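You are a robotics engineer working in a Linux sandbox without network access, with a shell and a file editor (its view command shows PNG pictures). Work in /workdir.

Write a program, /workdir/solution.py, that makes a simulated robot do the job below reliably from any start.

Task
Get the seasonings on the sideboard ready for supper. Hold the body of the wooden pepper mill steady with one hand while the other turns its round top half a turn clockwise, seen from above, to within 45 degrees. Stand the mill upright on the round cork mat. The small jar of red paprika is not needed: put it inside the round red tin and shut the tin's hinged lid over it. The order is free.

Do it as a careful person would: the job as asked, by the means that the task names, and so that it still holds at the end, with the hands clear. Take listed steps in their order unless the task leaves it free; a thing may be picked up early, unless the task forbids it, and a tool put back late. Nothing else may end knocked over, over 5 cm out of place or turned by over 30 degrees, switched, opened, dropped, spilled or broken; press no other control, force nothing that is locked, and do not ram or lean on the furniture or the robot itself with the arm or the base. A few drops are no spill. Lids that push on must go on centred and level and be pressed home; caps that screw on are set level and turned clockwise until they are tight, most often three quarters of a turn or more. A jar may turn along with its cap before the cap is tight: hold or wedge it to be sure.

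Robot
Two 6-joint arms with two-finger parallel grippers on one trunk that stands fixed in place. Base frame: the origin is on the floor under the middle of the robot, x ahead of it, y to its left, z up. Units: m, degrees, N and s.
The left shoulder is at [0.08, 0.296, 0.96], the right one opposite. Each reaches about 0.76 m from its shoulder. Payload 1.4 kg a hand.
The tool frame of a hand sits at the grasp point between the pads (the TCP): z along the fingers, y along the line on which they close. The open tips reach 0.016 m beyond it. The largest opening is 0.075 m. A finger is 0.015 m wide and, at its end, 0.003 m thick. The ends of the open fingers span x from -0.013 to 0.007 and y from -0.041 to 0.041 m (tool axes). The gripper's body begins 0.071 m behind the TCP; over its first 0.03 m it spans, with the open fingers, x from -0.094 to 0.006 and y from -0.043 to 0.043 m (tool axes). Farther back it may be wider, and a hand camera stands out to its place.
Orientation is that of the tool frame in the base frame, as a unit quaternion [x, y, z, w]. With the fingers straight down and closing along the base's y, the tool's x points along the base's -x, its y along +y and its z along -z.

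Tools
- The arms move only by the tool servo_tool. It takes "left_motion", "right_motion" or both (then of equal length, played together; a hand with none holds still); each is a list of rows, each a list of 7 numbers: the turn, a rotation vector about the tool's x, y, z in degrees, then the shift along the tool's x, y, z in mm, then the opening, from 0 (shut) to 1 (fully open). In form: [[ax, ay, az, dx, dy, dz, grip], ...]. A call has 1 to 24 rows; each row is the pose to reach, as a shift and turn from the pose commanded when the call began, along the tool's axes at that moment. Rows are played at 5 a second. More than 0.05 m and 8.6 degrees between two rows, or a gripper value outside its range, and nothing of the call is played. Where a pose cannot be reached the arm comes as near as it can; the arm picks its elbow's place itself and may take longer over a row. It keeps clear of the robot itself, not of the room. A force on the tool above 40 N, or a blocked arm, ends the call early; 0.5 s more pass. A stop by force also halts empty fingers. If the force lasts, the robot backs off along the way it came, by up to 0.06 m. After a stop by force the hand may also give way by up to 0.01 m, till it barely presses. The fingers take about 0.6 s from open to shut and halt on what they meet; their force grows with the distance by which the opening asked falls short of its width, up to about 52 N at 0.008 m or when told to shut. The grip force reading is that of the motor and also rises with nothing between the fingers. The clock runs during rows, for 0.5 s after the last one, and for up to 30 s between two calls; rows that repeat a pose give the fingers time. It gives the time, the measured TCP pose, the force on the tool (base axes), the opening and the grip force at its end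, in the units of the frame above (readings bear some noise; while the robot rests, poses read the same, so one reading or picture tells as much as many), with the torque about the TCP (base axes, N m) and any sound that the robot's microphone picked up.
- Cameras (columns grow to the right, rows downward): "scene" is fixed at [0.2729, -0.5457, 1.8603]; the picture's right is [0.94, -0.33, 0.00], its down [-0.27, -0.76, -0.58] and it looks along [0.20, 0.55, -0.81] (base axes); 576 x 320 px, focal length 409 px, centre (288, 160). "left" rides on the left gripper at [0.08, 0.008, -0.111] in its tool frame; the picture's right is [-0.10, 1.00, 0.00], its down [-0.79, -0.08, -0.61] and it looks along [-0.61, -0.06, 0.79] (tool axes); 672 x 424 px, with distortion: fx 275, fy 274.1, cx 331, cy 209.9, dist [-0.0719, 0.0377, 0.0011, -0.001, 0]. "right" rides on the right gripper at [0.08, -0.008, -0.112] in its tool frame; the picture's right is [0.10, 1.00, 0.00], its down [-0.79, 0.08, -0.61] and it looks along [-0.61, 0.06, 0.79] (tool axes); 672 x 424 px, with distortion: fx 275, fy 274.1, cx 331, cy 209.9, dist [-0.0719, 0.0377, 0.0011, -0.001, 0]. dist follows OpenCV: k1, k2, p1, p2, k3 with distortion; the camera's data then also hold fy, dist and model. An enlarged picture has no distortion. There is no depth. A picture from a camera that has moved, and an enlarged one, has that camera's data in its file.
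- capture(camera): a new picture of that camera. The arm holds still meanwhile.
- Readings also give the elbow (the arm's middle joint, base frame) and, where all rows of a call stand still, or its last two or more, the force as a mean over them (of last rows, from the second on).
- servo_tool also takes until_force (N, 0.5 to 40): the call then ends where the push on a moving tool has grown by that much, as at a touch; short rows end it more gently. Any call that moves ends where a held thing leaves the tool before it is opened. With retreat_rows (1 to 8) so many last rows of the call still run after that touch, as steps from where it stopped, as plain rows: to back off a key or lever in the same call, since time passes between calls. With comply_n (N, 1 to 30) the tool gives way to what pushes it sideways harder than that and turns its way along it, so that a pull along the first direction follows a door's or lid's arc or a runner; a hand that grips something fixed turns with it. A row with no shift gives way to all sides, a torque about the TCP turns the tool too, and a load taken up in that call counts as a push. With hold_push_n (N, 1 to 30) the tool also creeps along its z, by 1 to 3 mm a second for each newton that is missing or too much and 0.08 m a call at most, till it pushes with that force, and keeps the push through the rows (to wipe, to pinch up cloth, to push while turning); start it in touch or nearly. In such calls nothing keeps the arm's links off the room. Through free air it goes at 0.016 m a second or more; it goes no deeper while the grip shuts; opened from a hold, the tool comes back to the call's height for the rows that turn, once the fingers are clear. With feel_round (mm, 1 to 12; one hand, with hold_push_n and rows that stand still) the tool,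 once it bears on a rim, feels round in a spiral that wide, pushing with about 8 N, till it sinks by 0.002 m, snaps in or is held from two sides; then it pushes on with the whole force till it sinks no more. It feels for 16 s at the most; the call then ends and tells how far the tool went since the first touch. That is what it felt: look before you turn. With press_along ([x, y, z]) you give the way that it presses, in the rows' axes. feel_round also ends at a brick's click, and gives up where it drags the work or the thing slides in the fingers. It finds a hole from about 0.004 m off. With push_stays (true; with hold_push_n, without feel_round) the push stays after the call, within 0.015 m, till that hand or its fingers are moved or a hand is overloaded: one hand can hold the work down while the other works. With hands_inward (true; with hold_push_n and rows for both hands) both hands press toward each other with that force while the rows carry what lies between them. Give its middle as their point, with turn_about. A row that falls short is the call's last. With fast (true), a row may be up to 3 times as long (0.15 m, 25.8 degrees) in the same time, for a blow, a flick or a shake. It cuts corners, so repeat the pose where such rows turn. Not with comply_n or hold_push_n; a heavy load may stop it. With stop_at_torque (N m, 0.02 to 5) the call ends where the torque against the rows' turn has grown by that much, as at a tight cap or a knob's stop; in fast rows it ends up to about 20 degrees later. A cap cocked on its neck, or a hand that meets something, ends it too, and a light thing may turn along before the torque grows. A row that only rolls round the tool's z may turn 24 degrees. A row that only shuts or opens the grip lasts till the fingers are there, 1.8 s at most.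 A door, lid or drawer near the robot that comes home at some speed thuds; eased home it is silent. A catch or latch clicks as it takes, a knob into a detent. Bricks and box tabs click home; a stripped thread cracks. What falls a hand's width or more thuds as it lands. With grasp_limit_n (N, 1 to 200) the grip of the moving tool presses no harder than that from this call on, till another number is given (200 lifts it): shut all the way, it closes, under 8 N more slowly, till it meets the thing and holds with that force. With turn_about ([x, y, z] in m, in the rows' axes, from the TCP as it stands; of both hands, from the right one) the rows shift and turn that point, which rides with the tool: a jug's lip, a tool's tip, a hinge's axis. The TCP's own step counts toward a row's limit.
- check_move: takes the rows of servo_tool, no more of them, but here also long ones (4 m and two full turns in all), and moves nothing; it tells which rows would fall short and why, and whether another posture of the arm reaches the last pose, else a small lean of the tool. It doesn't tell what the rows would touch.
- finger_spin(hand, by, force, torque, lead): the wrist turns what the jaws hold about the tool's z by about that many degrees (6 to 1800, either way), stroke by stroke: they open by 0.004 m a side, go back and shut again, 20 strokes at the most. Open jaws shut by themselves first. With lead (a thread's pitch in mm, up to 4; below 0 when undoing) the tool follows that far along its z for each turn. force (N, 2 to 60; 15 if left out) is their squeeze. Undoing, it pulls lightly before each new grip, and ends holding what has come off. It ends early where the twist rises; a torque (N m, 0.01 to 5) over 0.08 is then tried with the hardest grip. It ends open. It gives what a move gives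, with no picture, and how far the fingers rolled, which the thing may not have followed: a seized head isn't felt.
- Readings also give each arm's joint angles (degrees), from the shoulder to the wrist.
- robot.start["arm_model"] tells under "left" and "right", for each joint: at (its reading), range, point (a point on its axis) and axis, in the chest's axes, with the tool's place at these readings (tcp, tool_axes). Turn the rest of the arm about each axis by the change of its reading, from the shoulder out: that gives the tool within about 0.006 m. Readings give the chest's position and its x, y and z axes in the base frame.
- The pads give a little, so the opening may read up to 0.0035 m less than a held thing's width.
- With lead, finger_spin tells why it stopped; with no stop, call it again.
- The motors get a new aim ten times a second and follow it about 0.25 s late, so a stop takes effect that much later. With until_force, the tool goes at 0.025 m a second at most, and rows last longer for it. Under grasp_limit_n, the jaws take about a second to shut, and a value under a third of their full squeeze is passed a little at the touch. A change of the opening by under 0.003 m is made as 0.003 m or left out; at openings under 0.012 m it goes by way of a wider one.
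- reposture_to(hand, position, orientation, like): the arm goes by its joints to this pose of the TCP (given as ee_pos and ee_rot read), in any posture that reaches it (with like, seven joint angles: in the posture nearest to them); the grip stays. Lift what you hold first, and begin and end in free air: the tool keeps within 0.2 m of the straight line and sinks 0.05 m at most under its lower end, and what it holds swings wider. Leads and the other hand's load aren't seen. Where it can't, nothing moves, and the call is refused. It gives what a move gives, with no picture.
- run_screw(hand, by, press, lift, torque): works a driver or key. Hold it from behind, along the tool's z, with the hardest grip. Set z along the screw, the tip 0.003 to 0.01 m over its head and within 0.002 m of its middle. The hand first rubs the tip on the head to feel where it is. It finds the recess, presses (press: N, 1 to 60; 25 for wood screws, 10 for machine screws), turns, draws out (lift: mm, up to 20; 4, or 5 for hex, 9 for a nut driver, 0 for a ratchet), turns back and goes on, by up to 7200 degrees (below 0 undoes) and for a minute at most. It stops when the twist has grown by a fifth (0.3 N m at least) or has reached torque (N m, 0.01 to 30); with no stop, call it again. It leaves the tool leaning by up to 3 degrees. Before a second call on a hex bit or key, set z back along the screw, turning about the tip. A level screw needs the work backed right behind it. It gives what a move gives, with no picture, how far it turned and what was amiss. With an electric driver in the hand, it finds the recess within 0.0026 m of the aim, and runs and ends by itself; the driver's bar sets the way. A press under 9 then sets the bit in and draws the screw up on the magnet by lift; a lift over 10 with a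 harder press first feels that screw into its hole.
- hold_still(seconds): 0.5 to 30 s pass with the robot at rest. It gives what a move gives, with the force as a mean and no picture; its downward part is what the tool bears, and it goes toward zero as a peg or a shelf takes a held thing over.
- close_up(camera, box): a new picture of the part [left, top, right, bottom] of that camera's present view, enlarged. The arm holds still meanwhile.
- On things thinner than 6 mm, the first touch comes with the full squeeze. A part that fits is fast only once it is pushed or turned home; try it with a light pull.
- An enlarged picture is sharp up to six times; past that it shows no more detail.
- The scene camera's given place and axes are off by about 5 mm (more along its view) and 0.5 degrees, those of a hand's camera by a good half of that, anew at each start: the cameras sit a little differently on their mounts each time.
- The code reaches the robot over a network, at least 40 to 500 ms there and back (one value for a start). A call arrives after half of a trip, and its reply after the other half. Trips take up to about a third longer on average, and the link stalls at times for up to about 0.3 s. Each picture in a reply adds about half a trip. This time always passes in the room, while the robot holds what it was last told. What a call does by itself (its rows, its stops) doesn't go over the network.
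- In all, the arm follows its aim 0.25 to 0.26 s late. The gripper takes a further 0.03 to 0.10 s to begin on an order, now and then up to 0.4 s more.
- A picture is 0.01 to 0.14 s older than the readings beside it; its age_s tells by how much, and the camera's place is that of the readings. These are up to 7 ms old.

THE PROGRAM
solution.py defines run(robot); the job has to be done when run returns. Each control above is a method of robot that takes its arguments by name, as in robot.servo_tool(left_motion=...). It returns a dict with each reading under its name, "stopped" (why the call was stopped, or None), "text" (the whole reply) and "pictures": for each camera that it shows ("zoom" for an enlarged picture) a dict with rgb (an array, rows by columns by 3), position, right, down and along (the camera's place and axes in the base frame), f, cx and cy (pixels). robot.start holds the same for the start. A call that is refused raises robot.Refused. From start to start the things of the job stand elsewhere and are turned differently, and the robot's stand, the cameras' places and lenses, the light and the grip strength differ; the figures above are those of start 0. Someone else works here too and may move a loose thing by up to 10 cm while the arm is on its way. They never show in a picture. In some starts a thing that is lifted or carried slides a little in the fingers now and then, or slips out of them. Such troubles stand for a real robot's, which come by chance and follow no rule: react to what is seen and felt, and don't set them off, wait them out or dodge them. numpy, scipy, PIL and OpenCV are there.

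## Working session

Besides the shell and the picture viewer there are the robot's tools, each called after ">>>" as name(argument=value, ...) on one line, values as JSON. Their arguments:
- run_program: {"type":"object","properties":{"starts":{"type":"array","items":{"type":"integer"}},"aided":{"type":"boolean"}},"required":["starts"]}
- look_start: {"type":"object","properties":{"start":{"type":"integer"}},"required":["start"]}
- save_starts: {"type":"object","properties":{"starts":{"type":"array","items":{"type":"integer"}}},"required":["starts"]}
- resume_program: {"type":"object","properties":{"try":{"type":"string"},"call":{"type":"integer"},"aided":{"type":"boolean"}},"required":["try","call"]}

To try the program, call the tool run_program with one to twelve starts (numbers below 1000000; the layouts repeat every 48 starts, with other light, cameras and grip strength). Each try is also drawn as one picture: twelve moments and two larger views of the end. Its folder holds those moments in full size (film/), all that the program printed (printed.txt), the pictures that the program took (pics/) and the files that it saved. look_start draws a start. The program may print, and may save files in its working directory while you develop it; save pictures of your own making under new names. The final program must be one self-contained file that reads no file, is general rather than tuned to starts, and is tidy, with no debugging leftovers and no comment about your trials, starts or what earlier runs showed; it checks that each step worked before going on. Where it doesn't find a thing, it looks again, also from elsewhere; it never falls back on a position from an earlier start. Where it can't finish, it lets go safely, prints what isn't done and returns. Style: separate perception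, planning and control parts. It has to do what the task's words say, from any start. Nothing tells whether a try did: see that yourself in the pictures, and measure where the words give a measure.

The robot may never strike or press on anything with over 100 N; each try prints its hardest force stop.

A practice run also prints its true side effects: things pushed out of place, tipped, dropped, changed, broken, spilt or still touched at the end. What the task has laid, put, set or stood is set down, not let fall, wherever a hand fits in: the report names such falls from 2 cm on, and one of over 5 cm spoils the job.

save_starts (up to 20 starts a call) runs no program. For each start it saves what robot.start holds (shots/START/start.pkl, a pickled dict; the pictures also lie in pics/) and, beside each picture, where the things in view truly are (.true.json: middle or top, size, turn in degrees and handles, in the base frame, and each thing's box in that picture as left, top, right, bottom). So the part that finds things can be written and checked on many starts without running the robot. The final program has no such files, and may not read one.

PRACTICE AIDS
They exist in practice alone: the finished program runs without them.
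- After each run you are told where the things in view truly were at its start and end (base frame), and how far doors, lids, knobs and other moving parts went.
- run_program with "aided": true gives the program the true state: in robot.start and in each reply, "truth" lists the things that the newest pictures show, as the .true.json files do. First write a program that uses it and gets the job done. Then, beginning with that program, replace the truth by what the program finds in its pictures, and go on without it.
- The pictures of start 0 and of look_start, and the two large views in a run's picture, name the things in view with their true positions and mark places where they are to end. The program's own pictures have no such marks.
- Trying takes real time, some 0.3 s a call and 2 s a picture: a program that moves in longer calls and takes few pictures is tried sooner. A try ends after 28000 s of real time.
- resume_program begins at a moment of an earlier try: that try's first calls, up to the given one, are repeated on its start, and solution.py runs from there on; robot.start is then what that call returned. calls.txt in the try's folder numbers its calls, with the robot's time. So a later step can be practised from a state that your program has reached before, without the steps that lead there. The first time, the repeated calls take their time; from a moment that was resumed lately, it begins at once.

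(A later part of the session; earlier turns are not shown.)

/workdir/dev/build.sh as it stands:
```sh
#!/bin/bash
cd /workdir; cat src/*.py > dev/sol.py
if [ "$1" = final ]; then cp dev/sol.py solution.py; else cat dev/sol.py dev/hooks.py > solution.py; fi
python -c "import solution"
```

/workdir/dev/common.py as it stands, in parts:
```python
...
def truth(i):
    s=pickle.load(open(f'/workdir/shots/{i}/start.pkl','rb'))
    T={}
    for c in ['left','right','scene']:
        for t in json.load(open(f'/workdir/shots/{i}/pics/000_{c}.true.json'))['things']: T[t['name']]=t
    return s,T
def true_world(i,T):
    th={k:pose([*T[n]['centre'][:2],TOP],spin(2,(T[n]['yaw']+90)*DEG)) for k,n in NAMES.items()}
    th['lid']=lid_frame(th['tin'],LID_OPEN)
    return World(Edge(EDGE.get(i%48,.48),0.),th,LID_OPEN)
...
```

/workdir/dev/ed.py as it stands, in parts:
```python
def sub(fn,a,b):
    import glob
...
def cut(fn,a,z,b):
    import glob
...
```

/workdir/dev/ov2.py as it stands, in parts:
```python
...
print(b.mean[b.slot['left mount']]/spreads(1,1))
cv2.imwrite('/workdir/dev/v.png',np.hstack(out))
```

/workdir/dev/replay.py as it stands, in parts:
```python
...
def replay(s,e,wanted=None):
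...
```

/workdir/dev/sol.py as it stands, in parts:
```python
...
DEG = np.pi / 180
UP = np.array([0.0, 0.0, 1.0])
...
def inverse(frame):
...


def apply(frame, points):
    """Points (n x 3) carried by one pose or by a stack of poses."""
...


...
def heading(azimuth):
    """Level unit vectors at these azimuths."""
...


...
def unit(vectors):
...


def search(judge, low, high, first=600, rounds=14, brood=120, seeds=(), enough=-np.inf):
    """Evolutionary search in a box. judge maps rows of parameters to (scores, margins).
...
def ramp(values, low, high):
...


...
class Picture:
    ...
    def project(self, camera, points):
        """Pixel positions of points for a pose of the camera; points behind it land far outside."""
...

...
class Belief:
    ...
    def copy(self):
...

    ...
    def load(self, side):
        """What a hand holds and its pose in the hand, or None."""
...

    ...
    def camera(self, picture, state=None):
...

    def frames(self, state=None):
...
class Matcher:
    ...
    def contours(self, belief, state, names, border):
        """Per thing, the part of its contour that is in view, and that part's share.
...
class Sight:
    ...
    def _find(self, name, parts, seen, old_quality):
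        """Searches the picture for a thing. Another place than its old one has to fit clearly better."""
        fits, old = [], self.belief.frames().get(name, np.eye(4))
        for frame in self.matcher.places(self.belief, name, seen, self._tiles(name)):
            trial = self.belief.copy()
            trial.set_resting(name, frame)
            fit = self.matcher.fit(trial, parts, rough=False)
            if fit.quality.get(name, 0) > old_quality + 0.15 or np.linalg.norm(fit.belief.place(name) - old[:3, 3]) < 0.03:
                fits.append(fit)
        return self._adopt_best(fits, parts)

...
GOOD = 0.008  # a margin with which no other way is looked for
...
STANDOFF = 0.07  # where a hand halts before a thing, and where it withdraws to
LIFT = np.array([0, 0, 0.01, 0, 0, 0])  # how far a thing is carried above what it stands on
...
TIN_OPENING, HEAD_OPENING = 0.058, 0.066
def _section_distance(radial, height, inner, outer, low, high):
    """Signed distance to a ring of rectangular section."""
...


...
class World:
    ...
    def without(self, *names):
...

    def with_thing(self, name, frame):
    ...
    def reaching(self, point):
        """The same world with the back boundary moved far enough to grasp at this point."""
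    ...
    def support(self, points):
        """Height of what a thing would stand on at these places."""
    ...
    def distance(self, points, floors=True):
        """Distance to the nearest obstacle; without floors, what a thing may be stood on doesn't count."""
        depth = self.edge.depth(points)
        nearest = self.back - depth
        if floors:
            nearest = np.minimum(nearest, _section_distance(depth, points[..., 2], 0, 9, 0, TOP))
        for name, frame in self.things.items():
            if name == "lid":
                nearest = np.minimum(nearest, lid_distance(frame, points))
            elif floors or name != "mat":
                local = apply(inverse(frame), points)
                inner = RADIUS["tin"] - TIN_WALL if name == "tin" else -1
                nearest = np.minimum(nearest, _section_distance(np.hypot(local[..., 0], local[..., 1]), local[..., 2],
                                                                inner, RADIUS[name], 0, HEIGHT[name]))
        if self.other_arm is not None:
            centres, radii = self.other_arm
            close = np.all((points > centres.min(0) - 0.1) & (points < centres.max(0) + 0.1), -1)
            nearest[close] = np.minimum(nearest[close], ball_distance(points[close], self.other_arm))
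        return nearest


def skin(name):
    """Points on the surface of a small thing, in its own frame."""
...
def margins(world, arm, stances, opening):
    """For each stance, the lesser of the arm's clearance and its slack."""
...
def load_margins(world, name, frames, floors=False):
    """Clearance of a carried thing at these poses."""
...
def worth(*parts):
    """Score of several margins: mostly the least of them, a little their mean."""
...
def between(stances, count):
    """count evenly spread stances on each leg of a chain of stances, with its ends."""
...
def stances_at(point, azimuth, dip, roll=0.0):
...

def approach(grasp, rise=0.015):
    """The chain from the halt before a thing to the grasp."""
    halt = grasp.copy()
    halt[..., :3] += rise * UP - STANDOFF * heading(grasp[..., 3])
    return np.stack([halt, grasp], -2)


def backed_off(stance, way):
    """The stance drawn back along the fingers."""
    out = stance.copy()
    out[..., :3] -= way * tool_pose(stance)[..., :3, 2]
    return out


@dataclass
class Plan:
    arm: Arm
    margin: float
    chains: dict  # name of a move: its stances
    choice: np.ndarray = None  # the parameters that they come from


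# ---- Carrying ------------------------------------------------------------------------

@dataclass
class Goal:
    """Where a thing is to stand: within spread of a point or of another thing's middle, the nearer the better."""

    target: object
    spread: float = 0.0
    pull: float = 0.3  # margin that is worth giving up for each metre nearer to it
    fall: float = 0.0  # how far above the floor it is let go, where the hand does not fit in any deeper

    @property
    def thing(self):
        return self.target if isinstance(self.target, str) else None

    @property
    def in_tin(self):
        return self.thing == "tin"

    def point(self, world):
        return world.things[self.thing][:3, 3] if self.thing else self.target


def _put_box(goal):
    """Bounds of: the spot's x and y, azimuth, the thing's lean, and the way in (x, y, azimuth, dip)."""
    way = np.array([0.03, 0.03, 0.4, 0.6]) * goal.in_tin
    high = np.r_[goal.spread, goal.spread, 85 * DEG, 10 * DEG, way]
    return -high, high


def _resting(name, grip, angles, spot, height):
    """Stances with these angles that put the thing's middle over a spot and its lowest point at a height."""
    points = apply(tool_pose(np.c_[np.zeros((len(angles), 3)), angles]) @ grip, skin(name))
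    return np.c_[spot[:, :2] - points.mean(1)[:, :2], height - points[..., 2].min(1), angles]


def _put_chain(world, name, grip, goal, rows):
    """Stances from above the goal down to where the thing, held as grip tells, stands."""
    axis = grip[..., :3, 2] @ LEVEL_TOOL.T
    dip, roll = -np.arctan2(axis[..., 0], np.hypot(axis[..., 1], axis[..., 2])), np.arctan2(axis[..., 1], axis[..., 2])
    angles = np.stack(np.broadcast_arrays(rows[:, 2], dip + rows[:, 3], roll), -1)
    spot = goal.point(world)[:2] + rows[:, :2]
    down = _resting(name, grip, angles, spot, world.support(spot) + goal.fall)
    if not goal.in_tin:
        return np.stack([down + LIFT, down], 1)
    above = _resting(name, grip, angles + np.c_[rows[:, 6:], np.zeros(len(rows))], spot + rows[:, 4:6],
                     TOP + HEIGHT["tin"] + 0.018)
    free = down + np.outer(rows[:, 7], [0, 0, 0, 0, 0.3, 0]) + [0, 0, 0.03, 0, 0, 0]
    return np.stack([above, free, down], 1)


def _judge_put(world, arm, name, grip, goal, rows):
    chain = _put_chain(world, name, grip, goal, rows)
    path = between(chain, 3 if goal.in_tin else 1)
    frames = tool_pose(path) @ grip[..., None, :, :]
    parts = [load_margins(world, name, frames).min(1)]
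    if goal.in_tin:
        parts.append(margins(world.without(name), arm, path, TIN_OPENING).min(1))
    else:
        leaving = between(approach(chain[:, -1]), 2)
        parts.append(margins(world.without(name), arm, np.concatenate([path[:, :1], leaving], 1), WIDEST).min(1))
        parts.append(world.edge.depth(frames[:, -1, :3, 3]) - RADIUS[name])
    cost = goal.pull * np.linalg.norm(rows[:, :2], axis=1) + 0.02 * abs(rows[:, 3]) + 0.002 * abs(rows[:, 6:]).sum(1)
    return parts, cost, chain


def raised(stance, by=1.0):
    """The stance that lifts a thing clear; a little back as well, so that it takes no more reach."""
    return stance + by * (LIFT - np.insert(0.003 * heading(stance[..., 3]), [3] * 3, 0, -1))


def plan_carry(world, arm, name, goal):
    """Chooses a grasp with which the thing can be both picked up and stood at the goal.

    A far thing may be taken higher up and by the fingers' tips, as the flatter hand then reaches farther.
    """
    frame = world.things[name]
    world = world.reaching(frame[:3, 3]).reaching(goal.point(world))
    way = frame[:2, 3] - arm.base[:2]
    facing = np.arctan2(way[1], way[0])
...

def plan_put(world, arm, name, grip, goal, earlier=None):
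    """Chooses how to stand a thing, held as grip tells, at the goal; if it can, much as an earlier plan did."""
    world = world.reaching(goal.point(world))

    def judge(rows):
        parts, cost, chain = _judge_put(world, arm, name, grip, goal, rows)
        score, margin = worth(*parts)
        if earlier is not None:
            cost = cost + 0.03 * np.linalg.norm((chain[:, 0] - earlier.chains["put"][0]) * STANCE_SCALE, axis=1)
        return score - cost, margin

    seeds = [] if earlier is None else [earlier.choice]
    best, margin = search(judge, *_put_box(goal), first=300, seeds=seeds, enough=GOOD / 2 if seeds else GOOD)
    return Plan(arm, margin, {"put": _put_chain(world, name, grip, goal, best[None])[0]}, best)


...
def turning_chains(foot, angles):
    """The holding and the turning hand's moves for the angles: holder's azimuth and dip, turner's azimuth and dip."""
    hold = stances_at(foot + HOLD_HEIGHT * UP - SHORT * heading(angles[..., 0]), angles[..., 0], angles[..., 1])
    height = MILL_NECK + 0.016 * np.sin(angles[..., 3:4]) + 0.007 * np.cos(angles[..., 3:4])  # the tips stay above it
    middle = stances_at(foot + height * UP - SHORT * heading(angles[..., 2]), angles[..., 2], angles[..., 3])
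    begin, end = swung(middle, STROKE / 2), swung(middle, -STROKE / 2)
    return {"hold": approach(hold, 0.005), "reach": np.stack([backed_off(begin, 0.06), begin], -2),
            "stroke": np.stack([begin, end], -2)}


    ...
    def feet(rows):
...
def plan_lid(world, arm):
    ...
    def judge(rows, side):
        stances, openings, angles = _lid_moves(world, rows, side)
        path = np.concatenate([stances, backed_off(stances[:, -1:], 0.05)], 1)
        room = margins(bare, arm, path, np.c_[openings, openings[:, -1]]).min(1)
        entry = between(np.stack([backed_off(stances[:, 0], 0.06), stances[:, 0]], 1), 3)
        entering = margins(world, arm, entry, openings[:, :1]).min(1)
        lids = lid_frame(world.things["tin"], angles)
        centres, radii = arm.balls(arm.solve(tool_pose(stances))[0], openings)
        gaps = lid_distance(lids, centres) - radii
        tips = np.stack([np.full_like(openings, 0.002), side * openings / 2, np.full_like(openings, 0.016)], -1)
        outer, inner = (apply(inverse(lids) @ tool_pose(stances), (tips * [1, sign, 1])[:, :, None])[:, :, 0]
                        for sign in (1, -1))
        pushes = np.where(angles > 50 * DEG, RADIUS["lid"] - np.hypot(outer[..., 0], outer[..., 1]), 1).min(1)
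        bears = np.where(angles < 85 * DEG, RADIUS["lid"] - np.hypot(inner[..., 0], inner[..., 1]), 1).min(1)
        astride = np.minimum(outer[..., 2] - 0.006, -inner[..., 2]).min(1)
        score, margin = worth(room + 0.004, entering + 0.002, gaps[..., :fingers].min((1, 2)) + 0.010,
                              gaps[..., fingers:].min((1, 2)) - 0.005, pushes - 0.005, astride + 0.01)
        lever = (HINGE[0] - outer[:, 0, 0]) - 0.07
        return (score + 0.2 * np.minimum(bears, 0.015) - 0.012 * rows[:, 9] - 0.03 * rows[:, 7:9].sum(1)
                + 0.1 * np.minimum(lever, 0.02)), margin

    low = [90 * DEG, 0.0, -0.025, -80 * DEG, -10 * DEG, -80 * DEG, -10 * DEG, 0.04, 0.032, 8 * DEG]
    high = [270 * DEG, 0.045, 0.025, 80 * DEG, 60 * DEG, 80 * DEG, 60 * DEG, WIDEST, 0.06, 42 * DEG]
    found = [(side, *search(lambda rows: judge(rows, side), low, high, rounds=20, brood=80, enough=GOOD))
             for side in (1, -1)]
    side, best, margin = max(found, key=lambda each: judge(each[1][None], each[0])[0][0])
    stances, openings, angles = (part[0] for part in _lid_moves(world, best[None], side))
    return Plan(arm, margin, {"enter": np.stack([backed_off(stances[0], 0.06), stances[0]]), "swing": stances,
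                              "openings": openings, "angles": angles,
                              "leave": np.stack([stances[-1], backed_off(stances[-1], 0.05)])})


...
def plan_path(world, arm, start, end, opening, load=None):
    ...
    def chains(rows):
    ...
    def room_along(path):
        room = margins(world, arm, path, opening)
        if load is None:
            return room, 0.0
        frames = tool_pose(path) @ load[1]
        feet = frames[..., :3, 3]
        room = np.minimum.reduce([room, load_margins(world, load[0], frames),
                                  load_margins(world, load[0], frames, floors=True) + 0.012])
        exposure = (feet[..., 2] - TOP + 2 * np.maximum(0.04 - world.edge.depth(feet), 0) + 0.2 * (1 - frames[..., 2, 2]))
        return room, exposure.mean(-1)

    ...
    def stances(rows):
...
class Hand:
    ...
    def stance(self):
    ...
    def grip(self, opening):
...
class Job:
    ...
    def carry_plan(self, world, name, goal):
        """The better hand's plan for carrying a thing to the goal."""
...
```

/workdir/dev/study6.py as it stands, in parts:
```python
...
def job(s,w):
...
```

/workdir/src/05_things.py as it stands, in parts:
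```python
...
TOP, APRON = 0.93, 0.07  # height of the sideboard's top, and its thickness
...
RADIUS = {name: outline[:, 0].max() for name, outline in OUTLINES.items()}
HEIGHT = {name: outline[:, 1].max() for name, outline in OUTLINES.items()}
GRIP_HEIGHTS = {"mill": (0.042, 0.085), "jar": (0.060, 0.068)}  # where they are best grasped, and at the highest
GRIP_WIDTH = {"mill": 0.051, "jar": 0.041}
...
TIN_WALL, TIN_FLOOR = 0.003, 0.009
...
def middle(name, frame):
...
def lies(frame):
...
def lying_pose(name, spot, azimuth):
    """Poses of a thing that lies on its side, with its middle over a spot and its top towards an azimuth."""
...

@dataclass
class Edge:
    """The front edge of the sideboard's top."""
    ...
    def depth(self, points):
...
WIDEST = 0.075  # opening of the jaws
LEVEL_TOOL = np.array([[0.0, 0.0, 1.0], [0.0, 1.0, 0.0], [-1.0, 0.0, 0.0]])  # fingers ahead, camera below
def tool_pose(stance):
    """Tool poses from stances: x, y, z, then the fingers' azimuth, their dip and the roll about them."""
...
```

```bash
cd /workdir; cat dev/ed.py dev/common.py dev/replay.py dev/r218.py dev/reg1.py dev/bench.py; cat dev/lg.sh; ls runs | tail -20
```

```text
def sub(fn,a,b):
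    import glob
    fn=glob.glob('/workdir/src/'+fn+'*')[0]
    s=open(fn).read(); assert s.count(a)==1,(fn,a,s.count(a)); open(fn,'w').write(s.replace(a,b))
def cut(fn,a,z,b):
    import glob
    fn=glob.glob('/workdir/src/'+fn+'*')[0]
    s=open(fn).read(); assert s.count(a)==1,(fn,a,s.count(a)); i=s.index(a); j=s.index(z,i) if z else len(s); open(fn,'w').write(s[:i]+b+s[j:])
import pickle,json,time,sys
sys.path.insert(0,'/workdir/dev')
from sol import *
import sol
np.set_printoptions(precision=3,suppress=True,linewidth=220)
NAMES={'mill':'pepper mill','jar':'paprika jar','mat':'cork trivet','tin':'empty biscuits caddy'}
EDGE={0:.38,5:.38,17:.38,22:.38,42:.38}
for k in [7,11,13,14,24,31,33,38,39,40]: EDGE[k]=.53
def truth(i):
    s=pickle.load(open(f'/workdir/shots/{i}/start.pkl','rb'))
    T={}
    for c in ['left','right','scene']:
        for t in json.load(open(f'/workdir/shots/{i}/pics/000_{c}.true.json'))['things']: T[t['name']]=t
    return s,T
def true_world(i,T):
    th={k:pose([*T[n]['centre'][:2],TOP],spin(2,(T[n]['yaw']+90)*DEG)) for k,n in NAMES.items()}
    th['lid']=lid_frame(th['tin'],LID_OPEN)
    return World(Edge(EDGE.get(i%48,.48),0.),th,LID_OPEN)
def restore(s,entry):
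    b=Belief({n:Arm(n,s) for n in('left','right')},s); bd=copy.deepcopy(entry[2])
    for k in bd:
        if k not in('arms','models'): setattr(b,k,bd[k])
    b.adopt(b); return b
def load(r):
    s,rec=pickle.load(open(f'/workdir/runs/{r}/rec.pkl','rb'))
    for e in rec:
        if e[1]['rgb'].ndim<3: e[1]['rgb']=cv2.imdecode(e[1]['rgb'],1)
    return s,rec
from common import *
class R: pass
def sight_for(s,e):
    b=restore(s,e); r=R(); r.start=s
    si=Sight.__new__(Sight); si.robot=r; si.belief=b; si.edge=Edge(*e[4]) if e[4] else None
    si.absences=Counter(); si.empty_places={"mill":[],"jar":[]}
    return si
def replay(s,e,wanted=None):
    si=sight_for(s,e); pic=Picture(e[0],e[1]); t=time.time()
    seen=si.interpret(pic,e[3] if wanted is None else wanted); t=time.time()-t
    f=si.matcher.fit(si.belief,si.belief.frames(),False)
    return si,seen,f,t
if __name__=='__main__':
    s,rec=load(sys.argv[1])
    for k in map(int,sys.argv[2:]):
        si,seen,f,t=replay(s,rec[k]); F=si.belief.frames()
        print(k,rec[k][0],seen,{n:((F[n][:3,3]-[0,0,TOP])*1e3).round().tolist() for n in F if si.belief.holder(n)},' '.join('%s %.2f/%.1f'%(n,q,f.visible[n]) for n,q in f.quality.items()),'%.1fs'%t)
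from replay import *
s,rec=load('022_start218')
for k in list(range(34,56))+[66,67,68,69,73,79]:
    si,seen,f,t=replay(s,rec[k]); F=si.belief.frames(); j=F['jar']
    print(k,rec[k][0],rec[k][3],'jar' in seen,(middle('jar',j)*1e3).round(),'az %.0f'%(np.arctan2(j[1,2],j[0,2])/DEG) if lies(j) else 'up','mill','mill' in seen,(F['mill'][:3,3]*1e3).round(),' '.join('%s %.2f/%.1f'%(n,q,f.visible[n]) for n,q in f.quality.items() if n in('jar','mill')),'%.1fs'%t)
from replay import *
import glob,os
for d in sorted(glob.glob('/workdir/runs/%s_*'%sys.argv[1])):
    r=os.path.basename(d); s,rec=load(r); had=False; out=[]
    for k,e in enumerate(rec):
        A=e[2]['anchors']
        if 'jar' in A: had=True; continue
        if not had or e[4] is None: continue
        b=restore(s,e)
        si,seen,f,t=replay(s,e,['jar'])
        if 'jar' in seen: out.append('%d:FP(%.0f,%.0f q%.2f/%.1f)'%(k,*(si.belief.place('jar')[:2]*1e3),f.quality.get('jar',0),f.visible.get('jar',0)))
        if b.lid_angle>1: out.append('%d:%s wood%.0f'%(k,e[0][0],si.matcher.wood_in_tin(si.belief)*1e6))
        elif 'lid' in e[3]:
            si=sight_for(s,e); si.belief.set_lid(LID_OPEN,2*DEG); seen=si.interpret(Picture(e[0],e[1]),['lid'])
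            f=si.matcher.fit(si.belief,si.belief.frames(),False)
            out.append('%d:%s lid%s%.0f q%.2f/%.1f'%(k,e[0][0],'*'*('lid' in seen),si.belief.lid_angle/DEG,f.quality.get('lid',0),f.visible.get('lid',0)))
    print(r,' '.join(out),flush=True)
from study6 import *
old=sol.search
def mk(kind,seed):
    def s0(judge, low, high, first=600, rounds=14, brood=120, seeds=()):
        rng = np.random.default_rng(seed)
        low, high = np.asarray(low, float), np.asarray(high, float)
        trials = np.vstack([*seeds, rng.uniform(low, high, (first, len(low)))])
        scores, rooms = np.hstack([judge(part) for part in np.array_split(trials, len(trials) // brood + 1)])
        if kind=='de2': rounds,brood=rounds*2,brood//2
        for step in range(rounds):
            if kind=='old':
                best = np.argsort(-scores)[:brood // (4 + step) + 2]
                spread = (high - low) * 0.2 * 0.82 ** step * (rng.random((brood, len(low))) < 0.6)
                young = np.clip(trials[rng.choice(best, brood)] + spread * rng.normal(size=spread.shape), low, high)
            else:
                best = np.argsort(-scores)[:int(brood*(.5-.3*step/rounds))]
                a=trials[best[(rng.random(brood)**2*len(best)).astype(int)]]; b,c=trials[rng.choice(best,(2,brood))]
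                spread = (high - low) * 0.15 * 0.03 ** (step/rounds) * (rng.random((brood, len(low))) < 0.3)
                young=np.clip(a+rng.uniform(0,.9,(brood,1))*(b-c)+spread*rng.normal(size=spread.shape),low,high)
            trials, (scores, rooms) = np.vstack([trials[best], young]), (np.r_[o[best], n] for o, n in zip((scores, rooms), judge(young)))
        S.append(scores.max())
        return trials[scores.argmax()], rooms[scores.argmax()]
    return s0
cases={}
for r,k in (('020_start155',13),('019_start107',12)):
    s,rec=load(r); b=restore(s,rec[k]); w=World(Edge(*rec[k][4]),b.frames(),b.lid_angle); A=b.arms['right']; ld=b.load('right')
    cases['put'+r[-3:]]=lambda w=w,A=A,ld=ld: plan_put(w,A,*ld,Goal('tin',.03,.05))
for i in (11,24,41,12):
    s,T=truth(i); w=disturb(true_world(i,T),'tin',np.random.default_rng(i)) if i!=11 else true_world(i,T); A=Arm('right',s)
    cases['carry%d'%i]=lambda w=w,A=A: plan_carry(w,A,'jar',Goal('tin',.03,.05))
for i in (40,28):
    s,T=truth(i); w=disturb(true_world(i,T),'tin',np.random.default_rng(i)).without('jar'); A=Arm('right',s)
    cases['lid%d'%i]=lambda w=w,A=A: plan_lid(w,A)
s,T=truth(14); w=true_world(14,T).without('jar'); w.things['lid']=lid_frame(w.things['tin'],0.); B=[Arm(n,s) for n in('left','right')]
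cases['turn14']=lambda w=w,B=B: plan_turning(w,B[1],B[0],False)
for n,f in list(cases.items())[int(sys.argv[1])::2]:
    o=n.ljust(8)
    for kind in ('old','de','de2'):
        M=[]; t=time.time(); Z=[]
        for seed in range(4):
            S=[]; sol.search=mk(kind,seed); M.append(f().margin*1e3); Z.append(max(S)*1e3)
        o+=' | %s %s sc %.1f %.1fs'%(kind,np.round(M,1),np.mean(Z),(time.time()-t)/4)
    print(o,flush=True)
#!/bin/bash
# compact log: run, from-pattern, to-pattern
f=/workdir/runs/$1/log.txt
sed -n "${2:-1},${3:-\$}p" $f | sed -E 's/ sway \[[^]]*\]//; s/\[array.*//; s/ +/ /g; s/\[ /[/g; s/, /,/g; s/,-?0\)/)/g' | cut -c1-${W:-170}
021_start216
021_start218
021_start220
021_start227
021_start229
021_start230
021_start232
021_start235
022_start209
022_start218
022_start235
022_start240
022_start244
022_start254
022_start255
022_start258
022_start261
022_start263
022_start265
022_start267
```

```bash
cd /workdir; cp -r src src_ctx5; export OMP_NUM_THREADS=1 OPENBLAS_NUM_THREADS=1; cd dev; python r218.py; ls
```

```text
34 left ['jar'] True [585. -99. 951.] az -52 mill True [552. 327. 944.] mill 0.85/0.9 jar 0.60/1.0 1.2s
35 right ['jar'] True [589. -97. 951.] az -51 mill True [598. 441. 930.] jar 0.92/1.0 mill 0.71/1.0 1.8s
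36 scene ['jar'] True [587. -98. 951.] az -48 mill False [552. 327. 944.] jar 0.94/1.0 1.1s
37 scene ['jar'] True [587. -98. 951.] az -51 mill True [552. 327. 944.] jar 0.88/1.0 mill 0.62/1.0 1.1s
38 right ['jar'] True [589. -97. 951.] az -51 mill True [552. 327. 944.] jar 0.81/1.0 mill 0.63/1.0 1.5s
39 right ['jar'] True [586. -98. 951.] az -48 mill True [552. 327. 944.] jar 0.67/1.0 mill 0.79/0.5 1.3s
40 right ['jar'] True [588. -95. 951.] az -53 mill True [552. 327. 944.] jar 0.88/1.0 mill 0.58/1.0 1.4s
41 right ['jar'] True [589. -95. 951.] az -45 mill True [551. 327. 944.] jar 0.81/1.0 mill 0.58/1.0 1.2s
42 scene ['jar'] True [587. -97. 951.] az -51 mill True [551. 327. 944.] jar 0.86/1.0 mill 0.63/1.0 0.9s
43 left ['jar'] True [587. -97. 951.] az -49 mill False [551. 327. 944.] mill 0.71/0.2 jar 0.70/1.0 1.2s
44 left ['jar'] True [586. -97. 951.] az -49 mill False [551. 327. 944.] jar 0.78/1.0 mill 0.28/0.1 1.3s
45 left ['jar'] True [574. -88. 951.] az 120 mill True [552. 327. 944.] mill 0.85/1.0 jar 0.52/1.0 1.2s
46 left ['jar'] True [ 582. -100.  951.] az -59 mill True [551. 327. 944.] mill 0.85/1.0 jar 0.56/1.0 1.4s
47 right ['jar'] True [591. -96. 951.] az -52 mill True [552. 327. 944.] jar 0.93/1.0 mill 0.57/1.0 1.2s
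48 left ['jar'] True [578. -97. 968.] up mill True [552. 327. 944.] mill 0.87/0.9 jar 0.39/1.0 0.5s
49 right ['jar'] True [590. -96. 951.] az -50 mill True [564. 366. 944.] jar 0.90/1.0 mill 0.72/1.0 1.8s
50 left ['jar'] True [578. -97. 968.] up mill True [552. 327. 944.] mill 0.88/0.9 jar 0.48/0.9 0.2s
51 left ['jar'] True [579. -98. 968.] up mill True [552. 327. 944.] mill 0.84/0.9 jar 0.42/1.0 0.2s
52 right ['jar'] True [589. -96. 951.] az -50 mill True [552. 327. 944.] jar 0.74/1.0 mill 0.60/0.8 1.3s
53 left ['jar'] True [579. -97. 968.] up mill True [552. 327. 944.] mill 0.86/0.9 jar 0.44/1.0 0.7s
54 right ['jar'] True [589. -97. 951.] az -50 mill True [552. 327. 944.] jar 0.75/1.0 mill 0.84/0.5 1.6s
55 left ['jar'] True [579. -97. 968.] up mill True [552. 327. 944.] mill 0.86/0.9 jar 0.44/0.9 0.3s
66 left ['jar'] True [587. -96. 951.] az -49 mill False [640. 549. 930.] jar 0.81/1.0 1.3s
67 left ['jar'] False [579. -97. 968.] up mill False [640. 549. 930.] mill 0.01/1.0 jar 0.33/1.0 1.6s
68 left ['jar'] True [579. -97. 968.] up mill False [640. 549. 930.] jar 0.49/0.8 0.2s
69 right ['jar'] True [589. -95. 951.] az -51 mill False [640. 549. 930.] jar 0.80/1.0 mill 0.03/0.3 1.5s
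73 left ['mill'] True [580. -97. 968.] up mill False [640. 549. 930.] jar 0.43/1.0 0.3s
79 left ['mill'] True [585. -99. 951.] az -53 mill False [640. 548. 930.] mill 0.01/0.3 jar 0.60/1.0 1.4s
__pycache__
a.txt
b.txt
bench.py
build.sh
cam.py
common.py
e1.py
e2.py
e3.py
e4.py
ed.py
err.pkl
fit0.py
g1.py
g2.py
g3.py
g4.py
g5.py
g6.py
geo.py
hooks.py
lg.sh
lib0.py
m.png
mont.py
ov.py
ov2.py
p1.py
p2.py
p3.py
p3_0.pkl
p3_1.pkl
p4.py
p5.py
p6.py
p7.py
p8.py
prof.py
r218.py
reg020.txt
reg021.txt
reg1.py
replay.py
s2a.txt
s2b.txt
s3a.txt
s3b.txt
sheet.py
sheet0.png
sheet1.png
sheet2.png
sheet3.png
slides.py
sol.py
sol_frozen.py
strokes.py
study1.py
study10.py
study2.py
study3.py
study4.py
study5.py
study6.py
study7.py
study8.py
study9.py
t1.py
tab.py
tab2.py
tab3.py
v.png
v2.png
```

```bash
cd /workdir/dev; export OMP_NUM_THREADS=1 OPENBLAS_NUM_THREADS=1; cat > show.py <<'E'
from replay import *
def draw(si,seen):
    p=si.matcher.picture; b=si.belief
    im=p.rgb.clip(0,255).astype(np.uint8)[:,:,::-1].copy(); cam=b.camera(p)
    for n,(P,*_) in si.matcher.contours(b,b.mean,b.frames(),2)[0].items():
        for q in p.project(cam,P): cv2.circle(im,tuple(q.round().astype(int).tolist()),1,(0,255,0) if n in seen else (255,0,255),-1)
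    return cv2.resize(im if p.camera=='scene' else im[::-1,::-1],(672,424))
if __name__=='__main__':
    s,rec=load(sys.argv[1]); ims=[]
    for k in map(int,sys.argv[2:]):
        si,seen,f,t=replay(s,rec[k]); ims.append(draw(si,seen))
    while len(ims)%2: ims.append(ims[0]*0)
    cv2.imwrite('/workdir/dev/v.png',np.vstack([np.hstack(ims[i:i+2]) for i in range(0,len(ims),2)]))
E
python show.py 022_start218 35 49 48 68
```

```text
(no output)
```

View /workdir/dev/v.png

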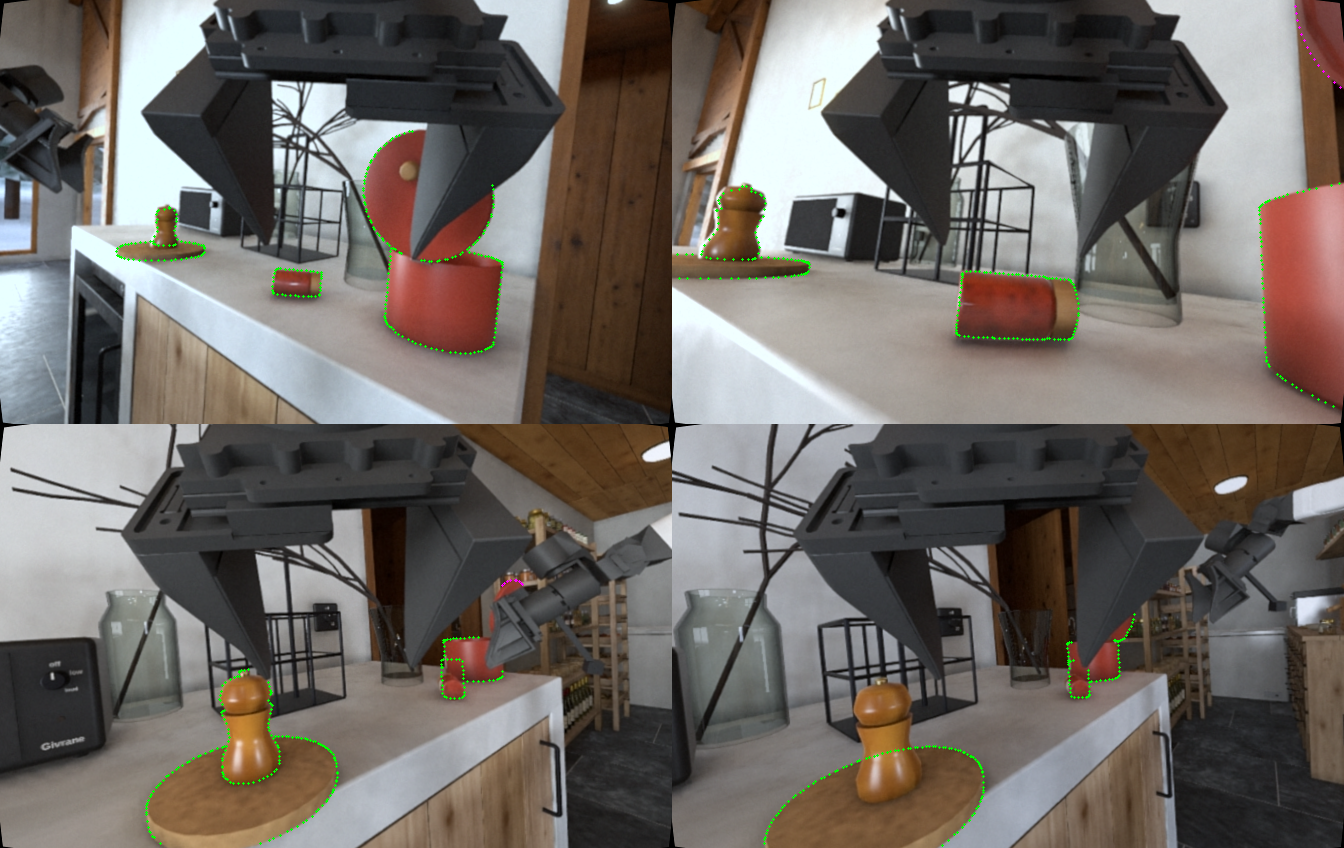

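```bash
cd /workdir/dev; export OMP_NUM_THREADS=1 OPENBLAS_NUM_THREADS=1; cat > e5.py <<'E'
from ed import *
sub('10','old_quality + 0.15','old_quality + 0.25')
# ---- planning
sub('20','''                inner = RADIUS["tin"] - TIN_WALL if name == "tin" else -1
                nearest = np.minimum(nearest, _section_distance(np.hypot(local[..., 0], local[..., 1]), local[..., 2],
                                                                inner, RADIUS[name], 0, HEIGHT[name]))
''','''                section = np.hypot(local[..., 0], local[..., 1]), local[..., 2]
                inner = RADIUS["tin"] - TIN_WALL if name == "tin" else -1
                nearest = np.minimum(nearest, _section_distance(*section, inner, RADIUS[name], 0, HEIGHT[name]))
                if floors and name == "tin":
                    nearest = np.minimum(nearest, _section_distance(*section, -1, inner, 0, TIN_FLOOR))
''')
cut('20','def approach(grasp, rise=0.015):','@dataclass\nclass Plan','''def backed_off(stance, way):
    """The stance drawn back along the fingers."""
    out = stance.copy()
    out[..., :3] -= way * tool_pose(stance)[..., :3, 2]
    return out


def straight_in(stance):
    """The chain that leads to a stance along the fingers."""
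    return np.stack([backed_off(stance, 0.06), stance], -2)


def approach(grasp, lying=False, rise=0.015):
    """The chain from the halt before a thing to the grasp."""
    if lying:
        return straight_in(grasp)
    halt = grasp.copy()
    halt[..., :3] += rise * UP - STANDOFF * heading(grasp[..., 3])
    return np.stack([halt, grasp], -2)


''')
sub('20','''where the hand does not fit in any deeper
''','''where the hand does not fit in any deeper
    lying: bool = False  # whether it is laid on its side, as it has been found
''')
cut('20','def _put_box(goal):','def _resting','''def _put_box(goal):
    """Bounds of: the spot's x and y, azimuth, change of dip and roll, and the way in (x, y, azimuth, dip)."""
    tilts = np.array([25, 100] if goal.lying else [10, 0]) * DEG
    high = np.r_[goal.spread, goal.spread, 85 * DEG, tilts, np.array([0.03, 0.03, 0.4, 0.6]) * goal.in_tin]
    return -high, high


''')
cut('20','def _put_chain(','def raised(','''def _put_chain(world, name, grip, goal, rows):
    """Stances from above the goal down to where the thing, held as grip tells, rests."""
    ahead, aside, up = np.moveaxis(grip[..., :3, 2] @ LEVEL_TOOL.T, -1, 0)
    dip, roll = (53 * DEG, 0.0) if goal.lying else (-np.arctan2(ahead, np.hypot(aside, up)), np.arctan2(aside, up))
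    angles = np.c_[rows[:, 2], dip + rows[:, 3], roll + rows[:, 4]]
    spot = goal.point(world)[:2] + rows[:, :2]
    down = _resting(name, grip, angles, spot, world.support(spot) + goal.fall)
    if not goal.in_tin:
        return np.stack([down + LIFT, down], 1)
    above = _resting(name, grip, angles + np.c_[rows[:, 7:], np.zeros(len(rows))], spot + rows[:, 5:7],
                     TOP + HEIGHT["tin"] + 0.018)
    free = down + np.outer(rows[:, 8], [0, 0, 0, 0, 0.3, 0]) + [0, 0, 0.03, 0, 0, 0]
    return np.stack([above, free, down], 1)


def _judge_put(world, arm, name, grip, goal, rows):
    chain = _put_chain(world, name, grip, goal, rows)
    path = between(chain, 3 if goal.in_tin else 1)
    frames = tool_pose(path) @ grip[..., None, :, :]
    parts = [load_margins(world, name, frames).min(1)]
    if goal.in_tin:
        parts.append(margins(world.without(name), arm, path, TIN_OPENING).min(1))
    else:
        leaving = between(approach(chain[:, -1], goal.lying), 2)
        parts.append(margins(world.without(name), arm, np.concatenate([path[:, :1], leaving], 1), WIDEST).min(1))
        parts.append(world.edge.depth(frames[:, -1, :3, 3]) - RADIUS[name])
    lean = abs(frames[:, -1, 2, 2]) * (0.3 if goal.in_tin else 2) if goal.lying else abs(rows[:, 3])
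    cost = goal.pull * np.linalg.norm(rows[:, :2], axis=1) + 0.02 * lean + 0.002 * abs(rows[:, 7:]).sum(1)
    return parts, cost, chain


''')
cut('20','def plan_carry(','def plan_put(','''def _grasps(name, frame, rows):
    """Stances that grasp a thing, from rows of: azimuth, dip, how much higher than usual, how far short of it."""
    azimuth, dip, higher, short = rows[:, :4].T
    if lies(frame):
        points = middle(name, frame) + (0.005 + higher[:, None]) * UP - short[:, None] * frame[:3, 2]
        across = np.arctan(np.tan(azimuth - np.arctan2(frame[1, 2], frame[0, 2])) / np.sin(dip))
        return stances_at(points, azimuth, dip, across)
    points = frame[:3, 3] + (GRIP_HEIGHTS[name][0] + higher[:, None]) * UP - short[:, None] * heading(azimuth)
    return stances_at(points, azimuth, dip)


def plan_carry(world, arm, name, goal):
    """Chooses a grasp with which the thing can be both picked up and put down at the goal.

    A far thing may be taken higher up and by the fingers' tips, as the flatter hand then reaches farther.
    """
    frame = world.things[name]
    world = world.reaching(middle(name, frame)).reaching(goal.point(world))
    way = frame[:2, 3] - arm.base[:2]
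    facing = np.arctan2(way[1], way[0])
    reach = max(np.linalg.norm(way), np.linalg.norm((goal.point(world) - arm.base)[:2]) + 0.11 * goal.in_tin)
    far, shortest = ramp(reach, 0.67, 0.72), 0.013 * ramp(reach, 0.70, 0.76)

    def judge(rows):
        grasp = _grasps(name, frame, rows)
        path = np.concatenate([between(approach(grasp, goal.lying), 3), raised(grasp, 2)[:, None]], 1)
        parts, cost, _ = _judge_put(world, arm, name, inverse(tool_pose(grasp)) @ frame, goal, rows[:, 5:])
        score, margin = worth(margins(world.without(name), arm, path, WIDEST - rows[:, 4:5]).min(1), *parts)
        cost += 0.002 * abs(rows[:, 0] - facing) + 0.001 * abs(rows[:, 0] - rows[:, 7])
        return score - cost - abs(rows[:, 2:5]) @ [0.1, 0.2, 0.25], margin

    if goal.lying:
        box = [(facing - 90 * DEG, facing + 90 * DEG), (25 * DEG, 78 * DEG), (0, 0.004), (-0.018, 0.018)]
    else:
        box = [(facing - 70 * DEG, facing + 70 * DEG), ((20 - 15 * far) * DEG, 55 * DEG),
               (0, far * np.ptp(GRIP_HEIGHTS[name])), (0, shortest)]
    low, high = np.r_[box, [(0, WIDEST - GRIP_WIDTH[name] - 0.016)], np.transpose(_put_box(goal))].T
    straight = np.clip(np.r_[facing, (30 - 20 * far) * DEG, high[2:4], 0, 0, 0, facing, np.zeros(6)], low, high)
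    best, margin = search(judge, low, high, rounds=20, seeds=[straight], enough=GOOD)
    grasp = _grasps(name, frame, best[None])[0]
    put = _put_chain(world, name, inverse(tool_pose(grasp)) @ frame, goal, best[None, 5:])[0]
    return Plan(arm, margin, {"pick": approach(grasp, goal.lying), "opening": WIDEST - best[4], "put": put}, best[5:])


''')
sub('20','''    return {"hold": approach(hold, 0.005), "reach": np.stack([backed_off(begin, 0.06), begin], -2),
            "stroke": np.stack([begin, end], -2)}''','''    return {"hold": approach(hold, rise=0.005), "reach": straight_in(begin), "stroke": np.stack([begin, end], -2)}''')
sub('20','''        entry = between(np.stack([backed_off(stances[:, 0], 0.06), stances[:, 0]], 1), 3)
        entering = margins(world, arm, entry, openings[:, :1]).min(1)
''','''        entering = margins(world, arm, between(straight_in(stances[:, 0]), 3), openings[:, :1]).min(1)
''')
sub('20','''{"enter": np.stack([backed_off(stances[0], 0.06), stances[0]]), "swing": stances,
                              "openings": openings, "angles": angles,
''','''{"enter": straight_in(stances[0]), "swing": stances, "openings": openings,
''')
sub('20','stances, openings, angles = (part[0] for','stances, openings, _ = (part[0] for')
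sub('20','''        exposure = (feet[..., 2] - TOP + 2 * np.maximum(0.04 - world.edge.depth(feet), 0) + 0.2 * (1 - frames[..., 2, 2]))
''','''        tilt = 0.0 if lies(tool_pose(start) @ load[1]) else 1 - frames[..., 2, 2]
        exposure = feet[..., 2] - TOP + 2 * np.maximum(0.04 - world.edge.depth(feet), 0) + 0.2 * tilt
''')
E
python e5.py; ./build.sh; cat study6.py; grep -n "Goal('tin'\|start218" study*.py | head
```

```text
from common import *
import types,os
def disturb(w,name,rng,maxd=.21):
    for _ in range(200):
        f=w.things[name]; p=f[:3,3]+rng.uniform(.03,.1)*heading(np.array(rng.uniform(0,7)))
        g=pose(p,spin(2,rng.uniform(-25,25)*DEG)@f[:3,:3]); d=w.edge.depth(p)
        if d<RADIUS[name]*.8 or d>maxd: continue
        if any(np.linalg.norm(p[:2]-o[:2,3])<RADIUS[name]+RADIUS[n]+.015 for n,o in w.things.items() if n not in(name,'lid')): continue
        w=w.with_thing(name,g)
        return w.with_thing('lid',lid_frame(w.things['tin'],w.lid_angle))
    return w
def job(s,w):
    j=Job.__new__(Job); j.belief=types.SimpleNamespace(arms={n:Arm(n,s) for n in('left','right')}); j.world=lambda:w; j.leeway=Leeway(-1,-1); return j
if __name__=='__main__':
  for i in map(int,sys.argv[2:]):
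    s,T=truth(i); w0=true_world(i,T); rng=np.random.default_rng(i+100*int(sys.argv[1]))
    w=disturb(w0,'tin',rng); j=job(s,w); goal=Goal("tin",.03,.05,float(os.environ.get("FALL",0))); t=time.time()
    leg,p=j.route('jar',goal); m=p.margin
    if leg is not goal: m=min(m,j.carry_plan(w.with_thing('jar',pose(leg.target)),'jar',goal).margin)
    L=[plan_lid(w.without('jar'),a).margin*1e3 for a in list(j.belief.arms.values())[::-1][:1]]
    if L[0]<8: L.append(plan_lid(w.without('jar'),j.belief.arms['left']).margin*1e3)
    f=w.things['tin']
    print('%2d tin(%.0f,%.0f) d%.0f yaw %4.0f | jar %s %5.1f %s| lid %s'%(i,*f[:2,3]*1e3,w.edge.depth(f[:3,3])*1e3,np.arctan2(f[1,0],f[0,0])/DEG,p.arm.name[0],m*1e3,'relay ' if leg is not goal else '',np.round(L,1)),'BAD' if min(m*1e3,max(L))<3 else '',flush=True)
study10.py:28:    plan_carry(w,R,'jar',Goal('tin',.03,.05))
study7.py:5:    p=plan_put(w,A,*ld,Goal('tin',.03,.05)); st=stance_of(b.tool('right')); end=p.chains['put'][0]
study8.py:12:        m,x=chain(s,w,'jar',Goal('tin',.03,.05)); o+=' jar '+x
study8.py:13:        if m<8: m,x=chain(s,w.without('mill'),'jar',Goal('tin',.03,.05)); o+=' w/o mill '+x
study9.py:11:p=plan_carry(w,A,'jar',Goal('tin',.03,.05))
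```

```bash
cd /workdir/dev; export OMP_NUM_THREADS=1 OPENBLAS_NUM_THREADS=1; cat > study11.py <<'E'
from study6 import *
def fallen(w,rng):
    for _ in range(500):
        a,b=w.things['jar'][:3,3],w.things['tin'][:3,3]
        p=b+unit(a-b)*rng.uniform(.09,max(.12,min(.22,np.linalg.norm(a-b))))+np.r_[rng.normal(0,.03,2),0]
        f=lying_pose('jar',p,np.array(rng.uniform(0,2*np.pi)))
        if .025<w.edge.depth(p)<.19 and w.without('jar').distance(apply(f,skin('jar'))+.001*UP,floors=False).min()>.002 and np.linalg.norm(p-w.things['mat'][:3,3])>.12: return w.with_thing('jar',f)
if __name__=='__main__':
  for i in map(int,sys.argv[2:]):
    s,T=truth(i); rng=np.random.default_rng(i+100*int(sys.argv[1])); w=fallen(true_world(i,T),rng)
    if w is None: continue
    j=job(s,w); t=time.time(); f=w.things['jar']; o=''
    for fall in (0,.012,.035):
        p=j.carry_plan(w,'jar',Goal("tin",.03,.05,fall,True)); o+=' %s %5.1f'%(p.arm.name[0],p.margin*1e3)
        if p.margin>.004: break
    pk=[plan_carry(replace(w,things={**w.things}),a,'jar',Goal(np.r_[middle('jar',f)[:2],TOP],.0,lying=True)).margin*1e3 for a in j.belief.arms.values()] if p.margin<.002 else ''
    print('%2d jar(%.0f,%.0f) az %4.0f tin(%.0f,%.0f) |'%(i,*middle('jar',f)[:2]*1e3,np.arctan2(f[1,2],f[0,2])/DEG,*w.things['tin'][:2,3]*1e3),o,'pick',(p.chains['pick'][1,3:]/DEG).round(),'put',(p.chains['put'][-1,3:]/DEG).round(),pk and np.round(pk,1),'%.0fs'%(time.time()-t),flush=True)
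E
(timeout 560 python study11.py 0 $(seq 0 23) > a.txt 2>&1 &  timeout 560 python study11.py 0 $(seq 24 47) > b.txt 2>&1; wait); cat a.txt b.txt
```

```text
 0 jar(527,-76) az    6 tin(468,-256) |  r  10.8 pick [ 8. 44.  3.] put [28. 53.  2.]  11s
 1 jar(576,-56) az  -18 tin(546,-222) |  r  10.8 pick [-13.  50.   8.] put [18. 65.  2.]  10s
 2 jar(590,-52) az   20 tin(547,-168) |  r  -5.7 r  -4.7 r  -2.9 pick [-15.  39. -48.] put [-12.  51.  -7.] [-4.5 -3.1] 64s
 3 jar(532,-158) az  -16 tin(549,-272) |  r  15.1 pick [-16.  29.  -0.] put [-8. 68. -8.]  3s
 4 jar(621,30) az   29 tin(550,-183) |  r  12.7 pick [29. 36. -1.] put [ 5. 65. 23.]  3s
 5 jar(505,-82) az  103 tin(444,-241) |  r   6.1 pick [ 65.  72. -40.] put [62. 70. -9.]  20s
 6 jar(536,-44) az  119 tin(550,-293) |  r   2.0 r   2.6 r   2.7 pick [24. 72. 85.] put [22. 58. 58.]  43s
 7 jar(676,-106) az   81 tin(594,-235) |  r  -3.1 r  -3.6 r  -5.3 pick [ 45.  45. -46.] put [ 49.  52. -29.] [-9.6 -4.6] 49s
 8 jar(593,-89) az  134 tin(535,-253) |  r   3.6 r   6.9 pick [-38.  36.  14.] put [-53.  60.  18.]  29s
 9 jar(597,-72) az  -80 tin(579,-225) |  r  -3.8 r  -4.5 r  -4.3 pick [-35.  50.  53.] put [-13.  58.  16.] [ 8.5 -4.8] 46s
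10 jar(552,31) az   54 tin(565,-160) |  r  11.1 pick [51. 41. -4.] put [19. 59. -1.]  9s
11 jar(672,-97) az   10 tin(633,-228) |  r  -4.9 r   2.3 r   5.6 pick [  1.  32. -17.] put [53. 38. -2.]  36s
12 jar(624,-15) az   65 tin(541,-148) |  r  -6.2 r  -5.9 r  -6.1 pick [ 19.  47. -54.] put [57. 61. -5.] [-7.3 -7.9] 51s
13 jar(611,-156) az    1 tin(618,-308) |  r   4.5 pick [-10.  43. -17.] put [ 0. 55. -3.]  7s
14 jar(625,-40) az -102 tin(612,-208) |  r  -7.7 r  -7.2 r  -7.6 pick [ 12.  50. -71.] put [14. 35. 79.] [ -9.3 -10.5] 46s
15 jar(608,-125) az   16 tin(574,-247) |  r   2.0 r   3.8 r   3.2 pick [ -7.  53. -28.] put [12. 59. -5.]  40s
16 jar(552,24) az  125 tin(579,-164) |  r  -3.3 r  -1.6 r  -1.7 pick [17. 64. 73.] put [ 18.  59. -33.] [13.4 -1.6] 47s
24 jar(647,-248) az -178 tin(618,-345) |  r  -5.2 r  -2.9 r  -5.0 pick [16. 50. 18.] put [-32.  50.  -1.] [-55.3  -6.1] 36s
25 jar(564,-111) az  -77 tin(564,-228) |  r   1.4 r   1.5 r   2.0 pick [ 30.  71. -74.] put [15. 64. 23.]  52s
26 jar(560,-126) az   61 tin(645,-306) |  r  -4.3 r  -3.0 r   4.0 pick [ 38.  66. -25.] put [-48.  33.  -9.]  23s
27 jar(610,-50) az   72 tin(607,-255) |  r   3.1 r   3.5 r   3.7 pick [ 51.  50. -26.] put [39. 44. -7.]  46s
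28 jar(589,-142) az   12 tin(585,-308) |  r  11.5 pick [12. 36.  0.] put [34. 58. -5.]  2s
29 jar(581,-120) az  137 tin(562,-232) |  l  -5.3 r  11.1 pick [-42.  35.   3.] put [-9. 62.  7.]  26s
30 jar(606,-88) az -128 tin(551,-228) |  r  -3.5 r  -3.6 r  -5.4 pick [  2.  54. -56.] put [-4. 65. 22.] [-9.5 -6.9] 51s
31 jar(631,-55) az  170 tin(612,-280) |  r  11.4 pick [-8. 31.  4.] put [23. 48.  0.]  2s
32 jar(603,-81) az  116 tin(548,-186) |  l  -6.8 l  -6.4 l  -6.8 pick [-48.  26.  32.] put [-49.  28.  30.] [ -4.  -14.8] 44s
33 jar(605,3) az   92 tin(606,-150) |  r   0.3 r  -1.5 r  -0.9 pick [ 66.  46. -34.] put [26. 51.  0.] [ 5.3 -0.6] 50s
34 jar(513,-114) az -126 tin(562,-281) |  r   3.7 r   8.3 pick [ 37.  71. -18.] put [ 24.  66. -12.]  22s
35 jar(575,-207) az  -19 tin(617,-358) |  r   6.0 pick [-11.  58.  10.] put [-1. 55. -1.]  8s
36 jar(534,-95) az  -45 tin(578,-278) |  r   6.6 pick [-33.  57.  14.] put [-33.  60.  21.]  13s
37 jar(541,-104) az  111 tin(547,-248) |  r   3.5 r   3.0 r   4.7 pick [ 25.  74. -87.] put [ 25.  63. -18.]  42s
38 jar(605,-99) az   14 tin(594,-260) |  r  11.2 pick [14. 39. -1.] put [ -1.  58. -16.]  8s
39 jar(620,-185) az  110 tin(615,-346) |  r   0.7 r  -0.7 r   0.1 pick [-39.  54.  36.] put [-34.  52.  14.] [-8.9  0.8] 28s
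40 jar(560,-68) az   76 tin(604,-128) |  r  -6.0 r  -5.7 r  -6.1 pick [ 35.  50. -48.] put [ 34.  51. -18.] [-6.3 -5.7] 50s
41 jar(542,-77) az  -62 tin(580,-209) |  r   2.8 r   3.5 r   3.7 pick [ 29.  74. -89.] put [ 29.  67. -80.]  42s
```

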